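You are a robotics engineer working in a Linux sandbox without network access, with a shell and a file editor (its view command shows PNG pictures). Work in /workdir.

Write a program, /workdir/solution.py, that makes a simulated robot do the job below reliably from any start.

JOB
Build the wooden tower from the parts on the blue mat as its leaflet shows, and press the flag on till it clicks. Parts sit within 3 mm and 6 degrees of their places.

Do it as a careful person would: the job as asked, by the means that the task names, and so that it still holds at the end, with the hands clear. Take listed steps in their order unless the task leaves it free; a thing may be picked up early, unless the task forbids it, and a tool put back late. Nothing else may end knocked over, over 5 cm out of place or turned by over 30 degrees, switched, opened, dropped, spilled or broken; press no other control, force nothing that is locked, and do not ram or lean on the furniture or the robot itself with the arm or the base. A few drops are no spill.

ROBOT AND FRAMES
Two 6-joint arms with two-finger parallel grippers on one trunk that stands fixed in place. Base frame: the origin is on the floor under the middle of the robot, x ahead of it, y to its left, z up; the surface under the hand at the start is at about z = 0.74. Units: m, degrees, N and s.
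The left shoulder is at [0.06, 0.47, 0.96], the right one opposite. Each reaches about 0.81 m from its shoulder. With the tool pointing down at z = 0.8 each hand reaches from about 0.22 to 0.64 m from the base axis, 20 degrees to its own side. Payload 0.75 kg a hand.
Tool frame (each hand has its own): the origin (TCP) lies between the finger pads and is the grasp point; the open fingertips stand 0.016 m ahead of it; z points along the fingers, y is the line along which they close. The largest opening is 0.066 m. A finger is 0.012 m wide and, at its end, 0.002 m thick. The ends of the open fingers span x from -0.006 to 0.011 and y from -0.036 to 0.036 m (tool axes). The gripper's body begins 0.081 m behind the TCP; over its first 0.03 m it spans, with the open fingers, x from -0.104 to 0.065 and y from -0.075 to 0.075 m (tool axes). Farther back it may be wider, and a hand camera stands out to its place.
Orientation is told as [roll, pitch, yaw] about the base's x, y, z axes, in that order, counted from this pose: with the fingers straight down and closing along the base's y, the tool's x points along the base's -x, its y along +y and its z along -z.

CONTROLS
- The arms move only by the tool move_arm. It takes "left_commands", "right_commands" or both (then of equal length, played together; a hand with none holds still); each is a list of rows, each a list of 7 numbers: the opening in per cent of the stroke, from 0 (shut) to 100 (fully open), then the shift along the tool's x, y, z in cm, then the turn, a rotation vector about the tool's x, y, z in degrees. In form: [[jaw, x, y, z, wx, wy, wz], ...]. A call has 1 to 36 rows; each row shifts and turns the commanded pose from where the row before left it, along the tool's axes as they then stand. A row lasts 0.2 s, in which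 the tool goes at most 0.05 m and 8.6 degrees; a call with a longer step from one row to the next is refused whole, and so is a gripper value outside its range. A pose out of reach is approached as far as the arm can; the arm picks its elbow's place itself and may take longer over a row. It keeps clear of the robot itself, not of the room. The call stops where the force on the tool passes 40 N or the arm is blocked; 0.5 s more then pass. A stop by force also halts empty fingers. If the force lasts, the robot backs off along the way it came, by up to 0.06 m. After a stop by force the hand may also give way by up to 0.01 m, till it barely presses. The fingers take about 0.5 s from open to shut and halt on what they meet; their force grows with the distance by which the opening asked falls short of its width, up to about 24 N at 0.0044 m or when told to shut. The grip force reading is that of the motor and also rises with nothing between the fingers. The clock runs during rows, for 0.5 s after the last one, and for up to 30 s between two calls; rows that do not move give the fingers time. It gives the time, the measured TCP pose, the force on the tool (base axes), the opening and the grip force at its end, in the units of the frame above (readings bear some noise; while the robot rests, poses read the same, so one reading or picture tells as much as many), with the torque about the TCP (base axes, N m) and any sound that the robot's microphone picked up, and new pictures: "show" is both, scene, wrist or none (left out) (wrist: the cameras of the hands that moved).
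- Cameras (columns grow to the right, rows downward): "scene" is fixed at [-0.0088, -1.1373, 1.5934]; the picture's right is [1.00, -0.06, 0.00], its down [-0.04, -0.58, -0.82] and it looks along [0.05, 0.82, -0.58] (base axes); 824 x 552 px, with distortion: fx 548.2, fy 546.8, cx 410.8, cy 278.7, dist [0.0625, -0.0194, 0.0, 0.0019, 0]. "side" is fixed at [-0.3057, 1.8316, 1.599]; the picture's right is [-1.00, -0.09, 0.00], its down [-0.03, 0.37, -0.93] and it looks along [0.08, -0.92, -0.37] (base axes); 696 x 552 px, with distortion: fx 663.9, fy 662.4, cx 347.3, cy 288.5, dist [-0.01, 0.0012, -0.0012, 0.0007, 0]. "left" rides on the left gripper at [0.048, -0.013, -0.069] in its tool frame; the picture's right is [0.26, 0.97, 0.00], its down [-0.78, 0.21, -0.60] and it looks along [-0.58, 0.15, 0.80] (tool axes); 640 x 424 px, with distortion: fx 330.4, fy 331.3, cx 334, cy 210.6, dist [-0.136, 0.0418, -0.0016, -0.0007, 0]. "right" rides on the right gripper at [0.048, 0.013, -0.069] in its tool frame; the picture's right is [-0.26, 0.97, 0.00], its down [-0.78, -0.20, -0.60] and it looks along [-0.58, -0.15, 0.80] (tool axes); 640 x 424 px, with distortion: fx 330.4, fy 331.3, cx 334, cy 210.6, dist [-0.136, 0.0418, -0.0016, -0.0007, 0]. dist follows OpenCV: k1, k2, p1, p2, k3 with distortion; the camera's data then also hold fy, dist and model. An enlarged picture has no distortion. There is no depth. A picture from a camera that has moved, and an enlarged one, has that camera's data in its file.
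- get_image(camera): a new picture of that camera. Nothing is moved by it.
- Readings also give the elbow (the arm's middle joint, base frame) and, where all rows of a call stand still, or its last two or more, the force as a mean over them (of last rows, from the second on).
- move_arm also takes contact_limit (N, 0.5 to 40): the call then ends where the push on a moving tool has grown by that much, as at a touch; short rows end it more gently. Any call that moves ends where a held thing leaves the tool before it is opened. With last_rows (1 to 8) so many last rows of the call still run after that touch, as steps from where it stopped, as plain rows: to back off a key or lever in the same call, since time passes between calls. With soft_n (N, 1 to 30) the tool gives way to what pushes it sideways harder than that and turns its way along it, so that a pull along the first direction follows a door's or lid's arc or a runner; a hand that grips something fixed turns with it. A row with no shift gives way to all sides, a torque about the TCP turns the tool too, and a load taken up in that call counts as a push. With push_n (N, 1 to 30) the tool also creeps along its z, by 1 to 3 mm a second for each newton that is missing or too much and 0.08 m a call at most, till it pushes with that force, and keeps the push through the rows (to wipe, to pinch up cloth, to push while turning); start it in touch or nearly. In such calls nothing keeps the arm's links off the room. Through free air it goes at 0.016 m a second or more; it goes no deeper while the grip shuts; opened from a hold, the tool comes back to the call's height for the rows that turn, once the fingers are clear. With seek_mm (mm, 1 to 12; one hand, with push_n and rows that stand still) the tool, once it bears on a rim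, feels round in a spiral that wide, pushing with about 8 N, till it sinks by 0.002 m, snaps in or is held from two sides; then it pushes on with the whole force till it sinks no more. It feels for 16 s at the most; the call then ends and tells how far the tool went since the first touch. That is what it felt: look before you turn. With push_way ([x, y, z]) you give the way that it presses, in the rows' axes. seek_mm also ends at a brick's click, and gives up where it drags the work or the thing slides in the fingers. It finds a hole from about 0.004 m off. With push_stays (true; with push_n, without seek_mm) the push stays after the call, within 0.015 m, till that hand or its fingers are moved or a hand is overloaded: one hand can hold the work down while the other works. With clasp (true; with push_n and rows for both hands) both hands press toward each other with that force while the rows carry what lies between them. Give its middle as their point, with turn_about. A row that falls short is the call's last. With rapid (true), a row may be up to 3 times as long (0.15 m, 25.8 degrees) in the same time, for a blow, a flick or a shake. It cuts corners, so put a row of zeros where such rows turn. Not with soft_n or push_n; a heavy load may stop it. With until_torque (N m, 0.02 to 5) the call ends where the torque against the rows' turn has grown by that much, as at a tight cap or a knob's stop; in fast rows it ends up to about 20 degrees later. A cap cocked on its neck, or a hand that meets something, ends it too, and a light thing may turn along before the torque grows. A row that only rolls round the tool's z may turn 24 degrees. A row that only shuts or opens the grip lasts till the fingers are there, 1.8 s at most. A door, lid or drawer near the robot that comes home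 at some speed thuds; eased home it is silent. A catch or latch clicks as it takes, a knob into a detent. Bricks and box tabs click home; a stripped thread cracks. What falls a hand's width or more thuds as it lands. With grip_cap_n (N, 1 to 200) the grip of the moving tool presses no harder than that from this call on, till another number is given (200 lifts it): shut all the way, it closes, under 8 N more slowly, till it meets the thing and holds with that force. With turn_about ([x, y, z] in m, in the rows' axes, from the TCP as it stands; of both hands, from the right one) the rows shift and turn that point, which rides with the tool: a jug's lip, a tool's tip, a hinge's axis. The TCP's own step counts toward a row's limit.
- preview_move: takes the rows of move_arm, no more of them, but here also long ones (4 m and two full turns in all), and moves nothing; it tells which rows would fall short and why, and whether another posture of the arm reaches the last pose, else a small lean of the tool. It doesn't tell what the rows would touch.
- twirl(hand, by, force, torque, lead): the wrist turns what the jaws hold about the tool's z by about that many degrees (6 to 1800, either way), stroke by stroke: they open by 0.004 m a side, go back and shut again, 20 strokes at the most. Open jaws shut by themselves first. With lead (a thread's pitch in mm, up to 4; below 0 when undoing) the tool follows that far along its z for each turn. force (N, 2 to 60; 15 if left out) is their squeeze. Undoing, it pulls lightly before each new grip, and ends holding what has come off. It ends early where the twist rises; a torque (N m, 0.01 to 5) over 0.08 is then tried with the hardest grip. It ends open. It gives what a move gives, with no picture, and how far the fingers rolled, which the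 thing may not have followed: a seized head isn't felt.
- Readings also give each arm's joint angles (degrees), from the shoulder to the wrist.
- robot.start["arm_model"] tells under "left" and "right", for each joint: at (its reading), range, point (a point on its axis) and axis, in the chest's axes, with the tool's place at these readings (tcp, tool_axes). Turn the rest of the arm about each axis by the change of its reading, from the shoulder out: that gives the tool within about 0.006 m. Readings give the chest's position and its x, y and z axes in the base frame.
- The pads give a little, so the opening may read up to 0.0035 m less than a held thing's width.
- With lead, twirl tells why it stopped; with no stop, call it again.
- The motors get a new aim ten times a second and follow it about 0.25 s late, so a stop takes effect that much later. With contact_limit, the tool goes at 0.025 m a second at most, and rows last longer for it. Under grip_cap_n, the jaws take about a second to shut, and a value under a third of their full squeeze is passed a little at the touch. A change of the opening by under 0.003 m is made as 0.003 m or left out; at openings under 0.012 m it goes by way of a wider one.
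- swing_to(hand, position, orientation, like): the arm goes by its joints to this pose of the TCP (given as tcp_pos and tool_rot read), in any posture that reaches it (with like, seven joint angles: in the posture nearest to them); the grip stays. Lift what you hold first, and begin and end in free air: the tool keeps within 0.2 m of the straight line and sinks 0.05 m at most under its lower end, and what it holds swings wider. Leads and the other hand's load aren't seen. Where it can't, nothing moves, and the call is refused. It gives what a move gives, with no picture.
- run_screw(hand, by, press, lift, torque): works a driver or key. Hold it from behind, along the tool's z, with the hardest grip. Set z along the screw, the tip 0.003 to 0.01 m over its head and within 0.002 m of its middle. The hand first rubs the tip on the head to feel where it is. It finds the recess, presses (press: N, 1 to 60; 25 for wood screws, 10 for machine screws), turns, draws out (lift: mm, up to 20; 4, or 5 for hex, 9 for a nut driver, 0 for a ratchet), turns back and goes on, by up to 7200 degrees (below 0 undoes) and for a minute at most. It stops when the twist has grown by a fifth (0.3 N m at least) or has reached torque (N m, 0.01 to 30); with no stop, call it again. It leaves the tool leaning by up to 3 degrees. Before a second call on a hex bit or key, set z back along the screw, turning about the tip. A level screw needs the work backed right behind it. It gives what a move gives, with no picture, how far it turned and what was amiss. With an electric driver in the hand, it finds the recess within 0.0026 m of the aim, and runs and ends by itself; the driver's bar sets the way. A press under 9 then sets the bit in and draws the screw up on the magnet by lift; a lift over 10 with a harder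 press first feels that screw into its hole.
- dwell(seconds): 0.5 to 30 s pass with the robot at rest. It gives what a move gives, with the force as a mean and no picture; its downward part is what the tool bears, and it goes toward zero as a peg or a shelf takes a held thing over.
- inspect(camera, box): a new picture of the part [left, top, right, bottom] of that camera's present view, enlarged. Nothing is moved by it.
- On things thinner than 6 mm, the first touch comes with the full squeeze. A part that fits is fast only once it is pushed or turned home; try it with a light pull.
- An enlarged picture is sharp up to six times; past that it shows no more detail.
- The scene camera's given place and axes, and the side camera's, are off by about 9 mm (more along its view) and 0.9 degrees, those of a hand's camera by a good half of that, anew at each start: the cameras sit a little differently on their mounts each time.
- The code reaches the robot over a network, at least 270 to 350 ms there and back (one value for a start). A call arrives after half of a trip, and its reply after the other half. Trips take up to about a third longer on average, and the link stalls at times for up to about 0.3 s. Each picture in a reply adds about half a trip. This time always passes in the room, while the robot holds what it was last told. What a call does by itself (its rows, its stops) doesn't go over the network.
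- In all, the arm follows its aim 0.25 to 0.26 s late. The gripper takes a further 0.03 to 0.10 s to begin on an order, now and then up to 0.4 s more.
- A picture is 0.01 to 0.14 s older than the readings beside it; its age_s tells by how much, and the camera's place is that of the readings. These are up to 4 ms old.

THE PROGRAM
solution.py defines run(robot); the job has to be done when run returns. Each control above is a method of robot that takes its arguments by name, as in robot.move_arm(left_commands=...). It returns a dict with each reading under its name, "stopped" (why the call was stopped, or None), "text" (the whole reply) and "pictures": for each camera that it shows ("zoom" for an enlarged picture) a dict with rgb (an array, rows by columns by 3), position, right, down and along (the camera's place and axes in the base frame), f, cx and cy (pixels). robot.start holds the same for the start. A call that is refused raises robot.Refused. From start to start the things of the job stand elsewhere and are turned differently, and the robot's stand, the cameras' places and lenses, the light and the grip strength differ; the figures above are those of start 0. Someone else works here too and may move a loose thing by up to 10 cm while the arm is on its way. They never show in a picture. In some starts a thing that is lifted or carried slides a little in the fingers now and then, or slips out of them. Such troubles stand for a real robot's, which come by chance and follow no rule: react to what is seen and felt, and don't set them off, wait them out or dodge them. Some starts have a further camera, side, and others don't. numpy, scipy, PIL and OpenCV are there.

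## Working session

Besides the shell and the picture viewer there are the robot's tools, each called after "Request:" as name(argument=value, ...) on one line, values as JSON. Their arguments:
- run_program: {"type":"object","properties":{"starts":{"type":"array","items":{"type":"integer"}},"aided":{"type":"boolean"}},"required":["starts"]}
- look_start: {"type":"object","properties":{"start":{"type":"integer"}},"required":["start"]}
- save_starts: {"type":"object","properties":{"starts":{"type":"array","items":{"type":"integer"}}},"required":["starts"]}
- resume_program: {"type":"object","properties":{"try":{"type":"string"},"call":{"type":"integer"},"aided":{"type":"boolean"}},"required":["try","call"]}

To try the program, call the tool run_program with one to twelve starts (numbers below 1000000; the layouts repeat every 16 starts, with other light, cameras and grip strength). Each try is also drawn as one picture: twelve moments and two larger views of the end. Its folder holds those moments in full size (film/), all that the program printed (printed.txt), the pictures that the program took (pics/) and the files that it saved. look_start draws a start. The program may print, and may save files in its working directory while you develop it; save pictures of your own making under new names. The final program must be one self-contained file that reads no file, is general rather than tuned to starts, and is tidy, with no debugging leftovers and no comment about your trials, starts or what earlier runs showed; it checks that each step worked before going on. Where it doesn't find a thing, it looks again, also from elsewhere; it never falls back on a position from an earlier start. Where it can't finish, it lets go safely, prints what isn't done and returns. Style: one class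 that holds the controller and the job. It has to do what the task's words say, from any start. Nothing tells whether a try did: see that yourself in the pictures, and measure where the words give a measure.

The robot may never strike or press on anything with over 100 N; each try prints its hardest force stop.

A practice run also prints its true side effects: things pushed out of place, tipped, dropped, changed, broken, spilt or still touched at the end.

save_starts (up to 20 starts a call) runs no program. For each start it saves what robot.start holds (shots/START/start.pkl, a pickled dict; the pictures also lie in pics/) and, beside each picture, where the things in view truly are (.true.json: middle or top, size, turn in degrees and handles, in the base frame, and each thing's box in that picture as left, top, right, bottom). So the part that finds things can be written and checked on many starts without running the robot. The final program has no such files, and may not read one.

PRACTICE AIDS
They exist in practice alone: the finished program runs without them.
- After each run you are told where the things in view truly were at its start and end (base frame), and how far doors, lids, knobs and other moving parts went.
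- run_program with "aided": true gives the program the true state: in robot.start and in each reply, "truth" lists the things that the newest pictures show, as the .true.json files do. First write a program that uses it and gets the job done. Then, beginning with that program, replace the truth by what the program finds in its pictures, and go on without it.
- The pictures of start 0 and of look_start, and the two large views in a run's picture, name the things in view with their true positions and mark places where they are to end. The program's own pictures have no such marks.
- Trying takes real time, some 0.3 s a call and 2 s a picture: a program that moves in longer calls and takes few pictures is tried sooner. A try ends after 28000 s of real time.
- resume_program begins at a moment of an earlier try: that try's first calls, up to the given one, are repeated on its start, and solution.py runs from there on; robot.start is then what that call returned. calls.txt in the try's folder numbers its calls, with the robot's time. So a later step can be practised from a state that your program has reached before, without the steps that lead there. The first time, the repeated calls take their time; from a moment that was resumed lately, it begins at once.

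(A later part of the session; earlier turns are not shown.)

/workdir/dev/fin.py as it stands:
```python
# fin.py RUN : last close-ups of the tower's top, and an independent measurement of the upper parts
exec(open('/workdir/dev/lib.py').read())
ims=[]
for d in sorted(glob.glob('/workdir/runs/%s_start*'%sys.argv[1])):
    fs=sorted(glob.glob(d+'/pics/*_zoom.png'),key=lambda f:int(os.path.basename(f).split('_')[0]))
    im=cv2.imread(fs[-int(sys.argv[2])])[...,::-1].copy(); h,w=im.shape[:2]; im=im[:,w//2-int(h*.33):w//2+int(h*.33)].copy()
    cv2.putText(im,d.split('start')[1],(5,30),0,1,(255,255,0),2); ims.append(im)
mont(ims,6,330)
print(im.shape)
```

Request:
run_program(starts=[98,99,100,101,102,103,104,105,106,107,108,109], aided=false)

```text
start 98: the program ran to its end; ended at 1756 s after 687 calls; force stops 0; side effects: none; picture: runs/031_start98/film.png
truly, at the start (base frame, m): tower base middle [0.501, 0.012, 0.747], turned -92.0 degrees; large tower leg middle [0.578, 0.145, 0.773], turned -104.0 degrees; large tower leg middle [0.59, 0.217, 0.773], turned -1.0 degrees; large tower leg middle [0.477, 0.151, 0.773], turned -84.0 degrees; large tower leg middle [0.389, 0.186, 0.773], turned -145.0 degrees; tower arch middle [0.383, -0.045, 0.762], turned -95.0 degrees; tower arch middle [0.39, 0.034, 0.762], turned -99.0 degrees; tower arch middle [0.305, 0.018, 0.762], turned -98.0 degrees; tower arch middle [0.323, 0.35, 0.762], turned 156.0 degrees; large tower deck middle [0.563, -0.212, 0.746], turned 101.0 degrees; small tower leg middle [0.303, 0.26, 0.766], turned 61.0 degrees; small tower leg middle [0.282, 0.088, 0.766], turned -16.0 degrees; small tower leg middle [0.36, 0.128, 0.766], turned 176.0 degrees; small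 tower leg middle [0.269, -0.055, 0.766], turned 59.0 degrees; small tower deck middle [0.441, -0.202, 0.746], turned -69.0 degrees; wide tower shaft middle [0.315, -0.12, 0.765], turned -29.0 degrees
truly, at the end (base frame, m): tower base middle [0.41, 0.024, 0.747], turned -89.0 degrees; large tower leg middle [0.455, -0.019, 0.781], turned -89.0 degrees; large tower leg middle [0.453, 0.07, 0.781], turned 2.0 degrees; large tower leg middle [0.367, -0.021, 0.781], turned -178.0 degrees; large tower leg middle [0.365, 0.067, 0.781], turned 91.0 degrees; tower arch middle [0.411, -0.035, 0.769], turned -179.0 degrees; tower arch middle [0.408, 0.085, 0.769], turned 1.0 degrees; tower arch middle [0.35, 0.023, 0.769], turned -88.0 degrees; tower arch middle [0.47, 0.026, 0.769], turned -88.0 degrees; large tower deck middle [0.41, 0.025, 0.814], turned -178.0 degrees; small tower leg middle [0.386, 0.0, 0.841], turned -178.0 degrees; small tower leg middle [0.385, 0.048, 0.841], turned 92.0 degrees; small tower leg middle [0.433, 0.049, 0.841], turned 2.0 degrees; small tower leg middle [0.434, 0.001, 0.841], turned -88.0 degrees; small tower deck middle [0.409, 0.024, 0.867], turned -89.0 degrees; wide tower shaft middle [0.41, 0.024, 0.893], turned -89.0 degrees
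The tower is built and the flag has clicked home.

start 99: the program ran to its end; ended at 2039 s after 803 calls; force stops 0; side effects: none; picture: runs/031_start99/film.png
truly, at the start (base frame, m): tower base middle [0.483, -0.171, 0.747], turned -92.0 degrees; large tower leg middle [0.635, -0.125, 0.773], turned -121.0 degrees; large tower leg middle [0.608, 0.058, 0.773], turned -4.0 degrees; large tower leg middle [0.566, -0.039, 0.773], turned -57.0 degrees; large tower leg middle [0.541, 0.114, 0.773], turned 168.0 degrees; tower arch middle [0.496, -0.011, 0.762], turned -88.0 degrees; tower arch middle [0.442, 0.06, 0.762], turned -101.0 degrees; tower arch middle [0.359, 0.114, 0.762], turned -137.0 degrees; tower arch middle [0.349, 0.215, 0.762], turned 50.0 degrees; large tower deck middle [0.611, -0.381, 0.746], turned -49.0 degrees; small tower leg middle [0.42, 0.119, 0.766], turned 173.0 degrees; small tower leg middle [0.361, -0.033, 0.766], turned 131.0 degrees; small tower leg middle [0.426, -0.022, 0.766], turned 44.0 degrees; small tower leg middle [0.316, -0.14, 0.766], turned -95.0 degrees; small tower deck middle [0.457, -0.337, 0.746], turned -86.0 degrees; wide tower shaft middle [0.353, -0.205, 0.765], turned 91.0 degrees
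truly, at the end (base frame, m): tower base middle [0.36, -0.012, 0.747], turned -91.0 degrees; large tower leg middle [0.403, -0.057, 0.781], turned -91.0 degrees; large tower leg middle [0.317, 0.033, 0.781], turned 89.0 degrees; large tower leg middle [0.405, 0.031, 0.781], turned -1.0 degrees; large tower leg middle [0.315, -0.055, 0.781], turned 179.0 degrees; tower arch middle [0.359, -0.072, 0.769], turned 179.0 degrees; tower arch middle [0.42, -0.013, 0.769], turned -91.0 degrees; tower arch middle [0.361, 0.048, 0.769], turned -2.0 degrees; tower arch middle [0.3, -0.011, 0.769], turned 89.0 degrees; large tower deck middle [0.36, -0.012, 0.814], turned -1.0 degrees; small tower leg middle [0.335, -0.036, 0.841], turned 179.0 degrees; small tower leg middle [0.384, -0.037, 0.841], turned -91.0 degrees; small tower leg middle [0.385, 0.011, 0.841], turned -1.0 degrees; small tower leg middle [0.336, 0.012, 0.841], turned 89.0 degrees; small tower deck middle [0.359, -0.013, 0.867], turned -1.0 degrees; wide tower shaft middle [0.359, -0.012, 0.893], turned -1.0 degrees
The tower is built and the flag has clicked home.

start 100: the program ran to its end; ended at 1828 s after 748 calls; force stops 0; side effects: none; picture: runs/031_start100/film.png
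truly, at the start (base frame, m): tower base middle [0.55, 0.045, 0.747], turned -90.0 degrees; large tower leg middle [0.651, 0.18, 0.773], turned -79.0 degrees; large tower leg middle [0.622, 0.307, 0.773], turned -12.0 degrees; large tower leg middle [0.557, 0.19, 0.773], turned -91.0 degrees; large tower leg middle [0.525, 0.307, 0.773], turned -176.0 degrees; tower arch middle [0.351, 0.174, 0.762], turned -86.0 degrees; tower arch middle [0.39, 0.375, 0.762], turned 110.0 degrees; tower arch middle [0.754, 0.269, 0.762], turned -132.0 degrees; tower arch middle [0.46, 0.196, 0.762], turned -113.0 degrees; large tower deck middle [0.619, -0.168, 0.746], turned -68.0 degrees; small tower leg middle [0.384, 0.267, 0.766], turned -88.0 degrees; small tower leg middle [0.413, 0.165, 0.766], turned 174.0 degrees; small tower leg middle [0.432, 0.26, 0.766], turned 31.0 degrees; small tower leg middle [0.67, -0.069, 0.766], turned 10.0 degrees; small tower deck middle [0.484, -0.108, 0.746], turned 1.0 degrees; wide tower shaft middle [0.409, -0.157, 0.765], turned 52.0 degrees
truly, at the end (base frame, m): tower base middle [0.359, 0.048, 0.747], turned -88.0 degrees; large tower leg middle [0.313, 0.09, 0.781], turned 92.0 degrees; large tower leg middle [0.401, 0.094, 0.781], turned 2.0 degrees; large tower leg middle [0.405, 0.006, 0.781], turned -88.0 degrees; large tower leg middle [0.317, 0.002, 0.781], turned -178.0 degrees; tower arch middle [0.357, 0.108, 0.769], turned 3.0 degrees; tower arch middle [0.419, 0.05, 0.769], turned -88.0 degrees; tower arch middle [0.361, -0.012, 0.769], turned -177.0 degrees; tower arch middle [0.299, 0.046, 0.769], turned 92.0 degrees; large tower deck middle [0.359, 0.048, 0.814], turned -88.0 degrees; small tower leg middle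 [0.334, 0.071, 0.841], turned 92.0 degrees; small tower leg middle [0.336, 0.023, 0.841], turned -178.0 degrees; small tower leg middle [0.384, 0.025, 0.841], turned -88.0 degrees; small tower leg middle [0.382, 0.073, 0.841], turned 2.0 degrees; small tower deck middle [0.359, 0.048, 0.867], turned 92.0 degrees; wide tower shaft middle [0.359, 0.047, 0.893], turned -178.0 degrees
Setback: the large leg is not where it was
The tower is built and the flag has clicked home.

start 101: the program ran to its end; ended at 1786 s after 704 calls; force stops 0; side effects: none; picture: runs/031_start101/film.png
truly, at the start (base frame, m): tower base middle [0.545, -0.048, 0.747], turned -94.0 degrees; large tower leg middle [0.611, 0.089, 0.773], turned -87.0 degrees; large tower leg middle [0.633, 0.157, 0.773], turned 4.0 degrees; large tower leg middle [0.545, 0.097, 0.773], turned -75.0 degrees; large tower leg middle [0.553, 0.192, 0.773], turned 161.0 degrees; tower arch middle [0.349, 0.248, 0.762], turned -169.0 degrees; tower arch middle [0.362, 0.138, 0.762], turned -20.0 degrees; tower arch middle [0.452, 0.081, 0.762], turned 103.0 degrees; tower arch middle [0.323, 0.06, 0.762], turned 61.0 degrees; large tower deck middle [0.605, -0.223, 0.746], turned -93.0 degrees; small tower leg middle [0.396, -0.039, 0.766], turned 65.0 degrees; small tower leg middle [0.378, -0.276, 0.766], turned -118.0 degrees; small tower leg middle [0.366, 0.199, 0.766], turned 9.0 degrees; small tower leg middle [0.325, -0.082, 0.766], turned -132.0 degrees; small tower deck middle [0.407, -0.151, 0.746], turned -7.0 degrees; wide tower shaft middle [0.514, -0.341, 0.765], turned -118.0 degrees
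truly, at the end (base frame, m): tower base middle [0.362, 0.013, 0.747], turned -93.0 degrees; large tower leg middle [0.404, -0.033, 0.781], turned -93.0 degrees; large tower leg middle [0.321, 0.06, 0.781], turned 87.0 degrees; large tower leg middle [0.409, 0.056, 0.781], turned -3.0 degrees; large tower leg middle [0.316, -0.029, 0.781], turned 177.0 degrees; tower arch middle [0.422, 0.01, 0.769], turned -93.0 degrees; tower arch middle [0.365, 0.073, 0.769], turned 177.0 degrees; tower arch middle [0.36, -0.047, 0.769], turned 178.0 degrees; tower arch middle [0.302, 0.016, 0.769], turned -92.0 degrees; large tower deck middle [0.362, 0.013, 0.814], turned -92.0 degrees; small tower leg middle [0.34, 0.038, 0.841], turned 88.0 degrees; small tower leg middle [0.386, -0.012, 0.841], turned -92.0 degrees; small tower leg middle [0.337, -0.01, 0.841], turned 178.0 degrees; small tower leg middle [0.388, 0.036, 0.841], turned -3.0 degrees; small tower deck middle [0.363, 0.013, 0.867], turned 88.0 degrees; wide tower shaft middle [0.363, 0.013, 0.893], turned -93.0 degrees
The tower is built and the flag has clicked home.

start 102: the program ran to its end; ended at 1891 s after 755 calls; force stops 0; side effects: none; picture: runs/031_start102/film.png
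truly, at the start (base frame, m): tower base middle [0.55, -0.055, 0.747], turned -90.0 degrees; large tower leg middle [0.605, 0.091, 0.773], turned -84.0 degrees; large tower leg middle [0.713, 0.155, 0.773], turned -26.0 degrees; large tower leg middle [0.51, 0.094, 0.773], turned -84.0 degrees; large tower leg middle [0.504, 0.168, 0.773], turned -176.0 degrees; tower arch middle [0.316, -0.226, 0.762], turned -109.0 degrees; tower arch middle [0.33, -0.168, 0.762], turned 164.0 degrees; tower arch middle [0.381, 0.162, 0.762], turned 45.0 degrees; tower arch middle [0.354, 0.238, 0.762], turned -24.0 degrees; large tower deck middle [0.533, -0.274, 0.746], turned -93.0 degrees; small tower leg middle [0.6, 0.291, 0.766], turned 60.0 degrees; small tower leg middle [0.443, 0.196, 0.766], turned 110.0 degrees; small tower leg middle [0.416, -0.068, 0.766], turned 65.0 degrees; small tower leg middle [0.413, 0.012, 0.766], turned -119.0 degrees; small tower deck middle [0.422, -0.215, 0.746], turned 68.0 degrees; wide tower shaft middle [0.508, -0.365, 0.765], turned -62.0 degrees
truly, at the end (base frame, m): tower base middle [0.361, -0.003, 0.747], turned -92.0 degrees; large tower leg middle [0.404, -0.048, 0.781], turned -92.0 degrees; large tower leg middle [0.319, 0.043, 0.781], turned 88.0 degrees; large tower leg middle [0.407, 0.04, 0.781], turned -2.0 degrees; large tower leg middle [0.316, -0.045, 0.781], turned 178.0 degrees; tower arch middle [0.301, 0.0, 0.769], turned -93.0 degrees; tower arch middle [0.359, -0.062, 0.769], turned -2.0 degrees; tower arch middle [0.363, 0.058, 0.769], turned 178.0 degrees; tower arch middle [0.421, -0.004, 0.769], turned -92.0 degrees; large tower deck middle [0.362, -0.003, 0.814], turned -2.0 degrees; small tower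 leg middle [0.339, 0.022, 0.841], turned 87.0 degrees; small tower leg middle [0.385, -0.028, 0.841], turned -92.0 degrees; small tower leg middle [0.387, 0.02, 0.841], turned -2.0 degrees; small tower leg middle [0.336, -0.026, 0.841], turned 178.0 degrees; small tower deck middle [0.362, -0.003, 0.867], turned 88.0 degrees; wide tower shaft middle [0.361, -0.003, 0.893], turned 88.0 degrees
Setback: the middle shaft is not where it was
The tower is built and the flag has clicked home.

start 103: the program ran to its end; ended at 2194 s after 891 calls; force stops 0; side effects: none; picture: runs/031_start103/film.png
truly, at the start (base frame, m): tower base middle [0.597, 0.051, 0.747], turned 91.0 degrees; large tower leg middle [0.603, 0.189, 0.773], turned -82.0 degrees; large tower leg middle [0.667, 0.235, 0.773], turned -4.0 degrees; large tower leg middle [0.506, 0.195, 0.773], turned -70.0 degrees; large tower leg middle [0.528, 0.309, 0.773], turned -177.0 degrees; tower arch middle [0.497, 0.005, 0.762], turned -90.0 degrees; tower arch middle [0.379, 0.214, 0.762], turned 29.0 degrees; tower arch middle [0.308, 0.083, 0.762], turned 154.0 degrees; tower arch middle [0.386, 0.262, 0.762], turned -168.0 degrees; large tower deck middle [0.594, -0.142, 0.746], turned -97.0 degrees; small tower leg middle [0.324, 0.366, 0.766], turned -162.0 degrees; small tower leg middle [0.35, -0.009, 0.766], turned -96.0 degrees; small tower leg middle [0.437, 0.154, 0.766], turned 160.0 degrees; small tower leg middle [0.408, 0.104, 0.766], turned -91.0 degrees; small tower deck middle [0.326, -0.173, 0.746], turned -2.0 degrees; wide tower shaft middle [0.434, -0.119, 0.765], turned 135.0 degrees
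truly, at the end (base frame, m): tower base middle [0.359, 0.021, 0.747], turned 91.0 degrees; large tower leg middle [0.405, -0.022, 0.781], turned -89.0 degrees; large tower leg middle [0.403, 0.066, 0.781], turned 1.0 degrees; large tower leg middle [0.317, -0.024, 0.781], turned -179.0 degrees; large tower leg middle [0.315, 0.064, 0.781], turned 92.0 degrees; tower arch middle [0.42, 0.022, 0.769], turned -89.0 degrees; tower arch middle [0.358, 0.082, 0.769], turned 1.0 degrees; tower arch middle [0.361, -0.039, 0.769], turned -178.0 degrees; tower arch middle [0.3, 0.02, 0.769], turned 92.0 degrees; large tower deck middle [0.36, 0.021, 0.814], turned -89.0 degrees; small tower leg middle [0.384, 0.045, 0.841], turned 1.0 degrees; small tower leg middle [0.385, -0.003, 0.841], turned -89.0 degrees; small tower leg middle [0.335, 0.044, 0.841], turned 91.0 degrees; small tower leg middle [0.336, -0.004, 0.841], turned -179.0 degrees; small tower deck middle [0.36, 0.021, 0.867], turned -89.0 degrees; wide tower shaft middle [0.36, 0.021, 0.893], turned -178.0 degrees
The tower is built and the flag has clicked home.

start 104: the program ran to its end; ended at 1971 s after 756 calls; force stops 0; side effects: none; picture: runs/031_start104/film.png
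truly, at the start (base frame, m): tower base middle [0.516, -0.092, 0.747], turned -94.0 degrees; large tower leg middle [0.615, 0.031, 0.773], turned -98.0 degrees; large tower leg middle [0.583, 0.12, 0.773], turned 5.0 degrees; large tower leg middle [0.49, 0.042, 0.773], turned -71.0 degrees; large tower leg middle [0.517, 0.136, 0.773], turned 177.0 degrees; tower arch middle [0.428, 0.087, 0.762], turned 109.0 degrees; tower arch middle [0.571, 0.199, 0.762], turned -130.0 degrees; tower arch middle [0.286, 0.052, 0.762], turned 32.0 degrees; tower arch middle [0.403, -0.009, 0.762], turned -83.0 degrees; large tower deck middle [0.543, -0.354, 0.746], turned 8.0 degrees; small tower leg middle [0.346, 0.21, 0.766], turned -16.0 degrees; small tower leg middle [0.359, -0.001, 0.766], turned -33.0 degrees; small tower leg middle [0.29, 0.142, 0.766], turned 56.0 degrees; small tower leg middle [0.292, -0.038, 0.766], turned -84.0 degrees; small tower deck middle [0.532, -0.234, 0.746], turned -62.0 degrees; wide tower shaft middle [0.329, -0.368, 0.765], turned -149.0 degrees
truly, at the end (base frame, m): tower base middle [0.419, 0.016, 0.747], turned -91.0 degrees; large tower leg middle [0.376, 0.061, 0.781], turned 89.0 degrees; large tower leg middle [0.464, 0.059, 0.781], turned -1.0 degrees; large tower leg middle [0.463, -0.029, 0.781], turned -91.0 degrees; large tower leg middle [0.375, -0.027, 0.781], turned 179.0 degrees; tower arch middle [0.359, 0.017, 0.769], turned -91.0 degrees; tower arch middle [0.479, 0.015, 0.769], turned 89.0 degrees; tower arch middle [0.42, 0.076, 0.769], turned 179.0 degrees; tower arch middle [0.418, -0.044, 0.769], turned 179.0 degrees; large tower deck middle [0.42, 0.016, 0.814], turned 89.0 degrees; small tower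 leg middle [0.395, -0.007, 0.841], turned 179.0 degrees; small tower leg middle [0.443, -0.008, 0.841], turned -92.0 degrees; small tower leg middle [0.444, 0.04, 0.841], turned -2.0 degrees; small tower leg middle [0.396, 0.041, 0.841], turned 89.0 degrees; small tower deck middle [0.419, 0.016, 0.867], turned 89.0 degrees; wide tower shaft middle [0.419, 0.016, 0.893], turned 89.0 degrees
Setback: the small deck has slipped out
The tower is built and the flag has clicked home.

start 105: the program ran to its end; ended at 1901 s after 775 calls; force stops 0; side effects: none; picture: runs/031_start105/film.png
truly, at the start (base frame, m): tower base middle [0.536, 0.007, 0.747], turned 4.0 degrees; large tower leg middle [0.626, 0.128, 0.773], turned -87.0 degrees; large tower leg middle [0.563, 0.233, 0.773], turned -1.0 degrees; large tower leg middle [0.541, 0.155, 0.773], turned -96.0 degrees; large tower leg middle [0.462, 0.183, 0.773], turned -165.0 degrees; tower arch middle [0.378, 0.176, 0.762], turned 148.0 degrees; tower arch middle [0.561, 0.303, 0.762], turned 146.0 degrees; tower arch middle [0.389, 0.014, 0.762], turned 86.0 degrees; tower arch middle [0.465, 0.263, 0.762], turned -29.0 degrees; large tower deck middle [0.545, -0.162, 0.746], turned 78.0 degrees; small tower leg middle [0.296, 0.156, 0.766], turned -9.0 degrees; small tower leg middle [0.411, -0.046, 0.766], turned 16.0 degrees; small tower leg middle [0.341, -0.049, 0.766], turned 54.0 degrees; small tower leg middle [0.326, -0.271, 0.766], turned 175.0 degrees; small tower deck middle [0.39, -0.175, 0.746], turned -69.0 degrees; wide tower shaft middle [0.294, 0.065, 0.765], turned 138.0 degrees
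truly, at the end (base frame, m): tower base middle [0.361, 0.023, 0.747], turned 1.0 degrees; large tower leg middle [0.406, -0.02, 0.781], turned -89.0 degrees; large tower leg middle [0.405, 0.068, 0.781], turned 1.0 degrees; large tower leg middle [0.318, -0.022, 0.781], turned -179.0 degrees; large tower leg middle [0.316, 0.067, 0.781], turned 91.0 degrees; tower arch middle [0.36, 0.083, 0.769], turned 1.0 degrees; tower arch middle [0.421, 0.025, 0.769], turned -89.0 degrees; tower arch middle [0.301, 0.022, 0.769], turned -89.0 degrees; tower arch middle [0.362, -0.037, 0.769], turned -179.0 degrees; large tower deck middle [0.362, 0.023, 0.814], turned 91.0 degrees; small tower leg middle [0.338, -0.001, 0.841], turned -179.0 degrees; small tower leg middle [0.385, 0.048, 0.841], turned 1.0 degrees; small tower leg middle [0.386, 0.0, 0.841], turned -89.0 degrees; small tower leg middle [0.337, 0.047, 0.841], turned 91.0 degrees; small tower deck middle [0.361, 0.024, 0.867], turned 91.0 degrees; wide tower shaft middle [0.361, 0.024, 0.893], turned 91.0 degrees
Setback: the left hand cannot reach that far
Setback: the left hand cannot reach that far
The tower is built and the flag has clicked home.

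start 106: the program ran to its end; ended at 2873 s after 1115 calls; force stops 0; side effects: none; picture: runs/031_start106/film.png
truly, at the start (base frame, m): tower base middle [0.55, -0.055, 0.747], turned -90.0 degrees; large tower leg middle [0.603, 0.096, 0.773], turned -95.0 degrees; large tower leg middle [0.632, 0.164, 0.773], turned 27.0 degrees; large tower leg middle [0.496, 0.091, 0.773], turned -91.0 degrees; large tower leg middle [0.543, 0.207, 0.773], turned 147.0 degrees; tower arch middle [0.341, 0.016, 0.762], turned -11.0 degrees; tower arch middle [0.306, 0.148, 0.762], turned -90.0 degrees; tower arch middle [0.383, 0.071, 0.762], turned -10.0 degrees; tower arch middle [0.392, 0.181, 0.762], turned -30.0 degrees; large tower deck middle [0.619, -0.248, 0.746], turned 104.0 degrees; small tower leg middle [0.332, -0.161, 0.766], turned -100.0 degrees; small tower leg middle [0.322, 0.09, 0.766], turned 172.0 degrees; small tower leg middle [0.407, -0.055, 0.766], turned -103.0 degrees; small tower leg middle [0.407, 0.014, 0.766], turned 32.0 degrees; small tower deck middle [0.474, -0.199, 0.746], turned -79.0 degrees; wide tower shaft middle [0.421, -0.118, 0.765], turned 151.0 degrees
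truly, at the end (base frame, m): tower base middle [0.363, -0.021, 0.747], turned -90.0 degrees; large tower leg middle [0.407, -0.065, 0.781], turned -90.0 degrees; large tower leg middle [0.407, 0.024, 0.781], turned 0.0 degrees; large tower leg middle [0.319, -0.065, 0.781], turned -180.0 degrees; large tower leg middle [0.319, 0.023, 0.781], turned 90.0 degrees; tower arch middle [0.423, -0.02, 0.769], turned -90.0 degrees; tower arch middle [0.363, -0.081, 0.769], turned 0.0 degrees; tower arch middle [0.303, -0.021, 0.769], turned 90.0 degrees; tower arch middle [0.363, 0.039, 0.769], turned -180.0 degrees; large tower deck middle [0.364, -0.021, 0.814], turned 180.0 degrees; small tower leg middle [0.339, -0.045, 0.841], turned 180.0 degrees; small tower leg middle [0.388, 0.003, 0.841], turned -1.0 degrees; small tower leg middle [0.388, -0.045, 0.841], turned -90.0 degrees; small tower leg middle [0.34, 0.003, 0.841], turned 90.0 degrees; small tower deck middle [0.364, -0.02, 0.867], turned 0.0 degrees; wide tower shaft middle [0.364, -0.02, 0.893], turned 0.0 degrees
Setback: the large leg is not where it was
Setback: the left hand cannot reach that far
Setback: the left hand cannot reach that far
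Setback: the left hand cannot reach that far
Setback: the left hand cannot reach that far
Setback: the left hand cannot reach that far
Setback: the left hand cannot reach that far
Setback: the arch cannot be seated as it is held
Setback: the left hand cannot reach that far
Setback: the left hand cannot reach that far
Setback: the left hand cannot reach that far
Setback: the left hand cannot reach that far
Setback: the left hand cannot reach that far
Setback: the left hand cannot reach that far
Setback: the left hand cannot reach that far
Setback: the middle shaft has slipped out
The tower is built and the flag has clicked home.

start 107: the program ran to its end; ended at 2928 s after 766 calls; force stops 0; side effects: none; picture: runs/031_start107/film.png
truly, at the start (base frame, m): tower base middle [0.546, -0.053, 0.747], turned 93.0 degrees; large tower leg middle [0.636, 0.077, 0.773], turned -82.0 degrees; large tower leg middle [0.624, 0.166, 0.773], turned 0.0 degrees; large tower leg middle [0.491, 0.07, 0.773], turned -97.0 degrees; large tower leg middle [0.561, 0.166, 0.773], turned 175.0 degrees; tower arch middle [0.367, 0.243, 0.762], turned -168.0 degrees; tower arch middle [0.623, 0.261, 0.762], turned -78.0 degrees; tower arch middle [0.339, 0.117, 0.762], turned 23.0 degrees; tower arch middle [0.345, 0.178, 0.762], turned 99.0 degrees; large tower deck middle [0.605, -0.24, 0.746], turned -89.0 degrees; small tower leg middle [0.482, 0.196, 0.766], turned -23.0 degrees; small tower leg middle [0.4, -0.044, 0.766], turned 29.0 degrees; small tower leg middle [0.416, 0.184, 0.766], turned 163.0 degrees; small tower leg middle [0.411, -0.159, 0.766], turned -64.0 degrees; small tower deck middle [0.333, -0.312, 0.746], turned -84.0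 degrees; wide tower shaft middle [0.454, -0.254, 0.765], turned -23.0 degrees
truly, at the end (base frame, m): tower base middle [0.359, 0.013, 0.747], turned 89.0 degrees; large tower leg middle [0.402, -0.032, 0.781], turned -91.0 degrees; large tower leg middle [0.404, 0.056, 0.781], turned -1.0 degrees; large tower leg middle [0.314, -0.031, 0.781], turned 179.0 degrees; large tower leg middle [0.316, 0.057, 0.781], turned 89.0 degrees; tower arch middle [0.299, 0.014, 0.769], turned 89.0 degrees; tower arch middle [0.419, 0.012, 0.769], turned -91.0 degrees; tower arch middle [0.358, -0.047, 0.769], turned 179.0 degrees; tower arch middle [0.36, 0.073, 0.769], turned -1.0 degrees; large tower deck middle [0.359, 0.013, 0.814], turned 0.0 degrees; small tower leg middle [0.383, -0.012, 0.841], turned -90.0 degrees; small tower leg middle [0.384, 0.037, 0.841], turned 0.0 degrees; small tower leg middle [0.335, -0.011, 0.841], turned 180.0 degrees; small tower leg middle [0.336, 0.037, 0.841], turned 90.0 degrees; small tower deck middle [0.356, 0.007, 0.873], turned 90.0 degrees; wide tower shaft middle [0.454, -0.254, 0.765], turned -23.0 degrees
Setback: the small deck has slipped out
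Not in its seat: small leg
Not in its seat: small leg
Stopped: a small leg is nowhere to be seen
Not in the tower: small leg, small leg, small deck, wide shaft, middle shaft, narrow shaft, cabin, dome, flag

start 108: the program ran to its end; ended at 1722 s after 715 calls; force stops 0; side effects: none; picture: runs/031_start108/film.png
truly, at the start (base frame, m): tower base middle [0.585, 0.086, 0.747], turned -90.0 degrees; large tower leg middle [0.612, 0.201, 0.773], turned -84.0 degrees; large tower leg middle [0.637, 0.268, 0.773], turned 5.0 degrees; large tower leg middle [0.485, 0.22, 0.773], turned -109.0 degrees; large tower leg middle [0.568, 0.331, 0.773], turned -178.0 degrees; tower arch middle [0.584, 0.408, 0.762], turned 28.0 degrees; tower arch middle [0.655, 0.434, 0.762], turned 103.0 degrees; tower arch middle [0.404, 0.229, 0.762], turned -31.0 degrees; tower arch middle [0.331, 0.372, 0.762], turned 64.0 degrees; large tower deck middle [0.557, -0.112, 0.746], turned -122.0 degrees; small tower leg middle [0.348, 0.482, 0.766], turned 44.0 degrees; small tower leg middle [0.424, 0.319, 0.766], turned 62.0 degrees; small tower leg middle [0.328, 0.216, 0.766], turned 65.0 degrees; small tower leg middle [0.443, 0.142, 0.766], turned -17.0 degrees; small tower deck middle [0.412, 0.068, 0.746], turned 68.0 degrees; wide tower shaft middle [0.491, -0.217, 0.765], turned 92.0 degrees
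truly, at the end (base frame, m): tower base middle [0.358, 0.062, 0.747], turned -89.0 degrees; large tower leg middle [0.403, 0.018, 0.781], turned -89.0 degrees; large tower leg middle [0.402, 0.106, 0.781], turned 1.0 degrees; large tower leg middle [0.314, 0.105, 0.781], turned 91.0 degrees; large tower leg middle [0.315, 0.017, 0.781], turned -179.0 degrees; tower arch middle [0.298, 0.06, 0.769], turned -89.0 degrees; tower arch middle [0.359, 0.001, 0.769], turned -179.0 degrees; tower arch middle [0.358, 0.122, 0.769], turned -179.0 degrees; tower arch middle [0.418, 0.063, 0.769], turned -89.0 degrees; large tower deck middle [0.358, 0.061, 0.814], turned -89.0 degrees; small tower leg middle [0.333, 0.085, 0.841], turned 91.0 degrees; small tower leg middle [0.383, 0.038, 0.841], turned -89.0 degrees; small tower leg middle [0.335, 0.037, 0.841], turned -179.0 degrees; small tower leg middle [0.382, 0.086, 0.841], turned 1.0 degrees; small tower deck middle [0.358, 0.061, 0.867], turned -89.0 degrees; wide tower shaft middle [0.358, 0.061, 0.893], turned 91.0 degrees
The tower is built and the flag has clicked home.

start 109: the program ran to its end; ended at 1944 s after 773 calls; force stops 0; side effects: none; picture: runs/031_start109/film.png
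truly, at the start (base frame, m): tower base middle [0.564, -0.006, 0.747], turned -84.0 degrees; large tower leg middle [0.622, 0.144, 0.773], turned -91.0 degrees; large tower leg middle [0.583, 0.249, 0.773], turned -5.0 degrees; large tower leg middle [0.461, 0.147, 0.773], turned -92.0 degrees; large tower leg middle [0.477, 0.234, 0.773], turned 152.0 degrees; tower arch middle [0.386, 0.035, 0.762], turned -94.0 degrees; tower arch middle [0.295, 0.202, 0.762], turned 170.0 degrees; tower arch middle [0.559, -0.119, 0.762], turned 11.0 degrees; tower arch middle [0.313, 0.321, 0.762], turned 166.0 degrees; large tower deck middle [0.589, -0.231, 0.746], turned 8.0 degrees; small tower leg middle [0.302, 0.039, 0.766], turned -131.0 degrees; small tower leg middle [0.347, -0.016, 0.766], turned -167.0 degrees; small tower leg middle [0.374, 0.133, 0.766], turned 156.0 degrees; small tower leg middle [0.28, -0.047, 0.766], turned -124.0 degrees; small tower deck middle [0.455, -0.199, 0.746], turned -110.0 degrees; wide tower shaft middle [0.35, -0.109, 0.765], turned -174.0 degrees
truly, at the end (base frame, m): tower base middle [0.356, 0.018, 0.747], turned -91.0 degrees; large tower leg middle [0.4, -0.027, 0.781], turned -91.0 degrees; large tower leg middle [0.401, 0.062, 0.781], turned 0.0 degrees; large tower leg middle [0.312, -0.026, 0.781], turned 179.0 degrees; large tower leg middle [0.313, 0.062, 0.781], turned 89.0 degrees; tower arch middle [0.357, 0.078, 0.769], turned 0.0 degrees; tower arch middle [0.416, 0.017, 0.769], turned -91.0 degrees; tower arch middle [0.355, -0.042, 0.769], turned -1.0 degrees; tower arch middle [0.296, 0.018, 0.769], turned 90.0 degrees; large tower deck middle [0.357, 0.018, 0.814], turned 0.0 degrees; small tower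 leg middle [0.381, 0.042, 0.841], turned 0.0 degrees; small tower leg middle [0.333, -0.006, 0.841], turned 179.0 degrees; small tower leg middle [0.333, 0.042, 0.841], turned 90.0 degrees; small tower leg middle [0.381, -0.007, 0.841], turned -90.0 degrees; small tower deck middle [0.357, 0.017, 0.867], turned 0.0 degrees; wide tower shaft middle [0.357, 0.017, 0.893], turned 180.0 degrees
Setback: the large deck is not where it was
The tower is built and the flag has clicked home.
```

```bash
cd /workdir; python3 dev/fin.py 031 1; cp pics/m.png pics/tops.png; cat runs/031_start107/calls.txt | awk '{printf "%s:%s(%.0f) ", $1, substr($4,1,4), $2-p; p=$2}' | cut -d' ' -f470-620; ls runs/031_start107/pics/*.png | xargs -n1 basename | sed 's/.png//;s/_zoom//' | tr '\n' ' ' | cut -d' ' -f150-260; grep -n "MOST_" src/*.py
```

```text
(422, 278, 3)
470:move(6) 471:insp(0) 472:insp(12) 473:move(6) 474:insp(0) 475:move(18) 476:insp(0) 477:insp(12) 478:move(4) 479:insp(0) 480:insp(1) 481:move(12) 482:insp(0) 483:move(11) 484:insp(0) 485:move(11) 486:insp(0) 487:move(11) 488:insp(0) 489:move(11) 490:insp(0) 491:move(11) 492:insp(0) 493:move(11) 494:insp(0) 495:move(11) 496:insp(0) 497:move(11) 498:move(6) 499:insp(0) 500:move(11) 501:insp(0) 502:move(11) 503:insp(0) 504:insp(8) 505:move(4) 506:insp(0) 507:move(11) 508:insp(0) 509:move(11) 510:insp(0) 511:move(11) 512:insp(0) 513:move(10) 514:insp(0) 515:move(11) 516:insp(0) 517:move(12) 518:move(5) 519:insp(0) 520:move(10) 521:insp(0) 522:move(11) 523:insp(0) 524:move(10) 525:insp(0) 526:move(11) 527:insp(0) 528:move(11) 529:insp(0) 530:move(10) 531:insp(0) 532:move(11) 533:insp(0) 534:move(10) 535:insp(0) 536:move(10) 537:move(5) 538:insp(0) 539:move(9) 540:insp(0) 541:move(11) 542:insp(0) 543:move(10) 544:insp(0) 545:move(11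) 546:insp(0) 547:move(11) 548:insp(0) 549:move(10) 550:insp(0) 551:move(12) 552:insp(0) 553:move(10) 554:insp(0) 555:move(9) 556:move(6) 557:insp(0) 558:insp(1) 559:insp(11) 560:move(7) 561:insp(0) 562:move(18) 563:insp(0) 564:insp(11) 565:move(3) 566:insp(0) 567:insp(1) 568:move(10) 569:insp(0) 570:move(10) 571:insp(0) 572:move(10) 573:insp(0) 574:move(10) 575:insp(0) 576:move(11) 577:insp(0) 578:move(11) 579:insp(0) 580:move(11) 581:insp(0) 582:move(10) 583:insp(0) 584:move(11) 585:move(6) 586:insp(0) 587:move(10) 588:insp(0) 589:move(10) 590:insp(0) 591:insp(8) 592:move(4) 593:insp(0) 594:move(10) 595:insp(0) 596:move(11) 597:insp(0) 598:move(10) 599:insp(0) 600:move(10) 601:insp(0) 602:move(11) 603:insp(0) 604:move(11) 605:move(5) 606:insp(0) 607:move(10) 608:insp(0) 609:move(10) 610:insp(0) 611:move(10) 612:insp(0) 613:move(10) 614:insp(0) 615:move(10) 616:insp(0) 617:move(10) 618:insp(0) 619:move(11) 620:insp(0)
534 537 539 541 543 545 547 550 553 555 557 558 560 562 565 567 569 571 574 576 579 581 583 585 587 589 591 595 597 599 601 603 605 607 610 612 615 616 617 619 621 622 624 625 628 630 632 634 636 638 640 642 646 648 650 651 653 655 657 659 661 663 667 669 671 673 675 677 679 681 683 687 689 691 693 695 697 699 701 703 704 708 709 710 711 712 713 714 715 716 717 718 719 720 722 723 724 725 726 727 728 731 732 733 734 735 736 737 738 739 741
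src/e_ctrl.py:8:MOST_ACTIONS, MOST_SETBACKS = 200, 25
src/i_job.py:351:        for _ in range(MOST_ACTIONS):
src/i_job.py:358:                if self.setbacks > MOST_SETBACKS:
```

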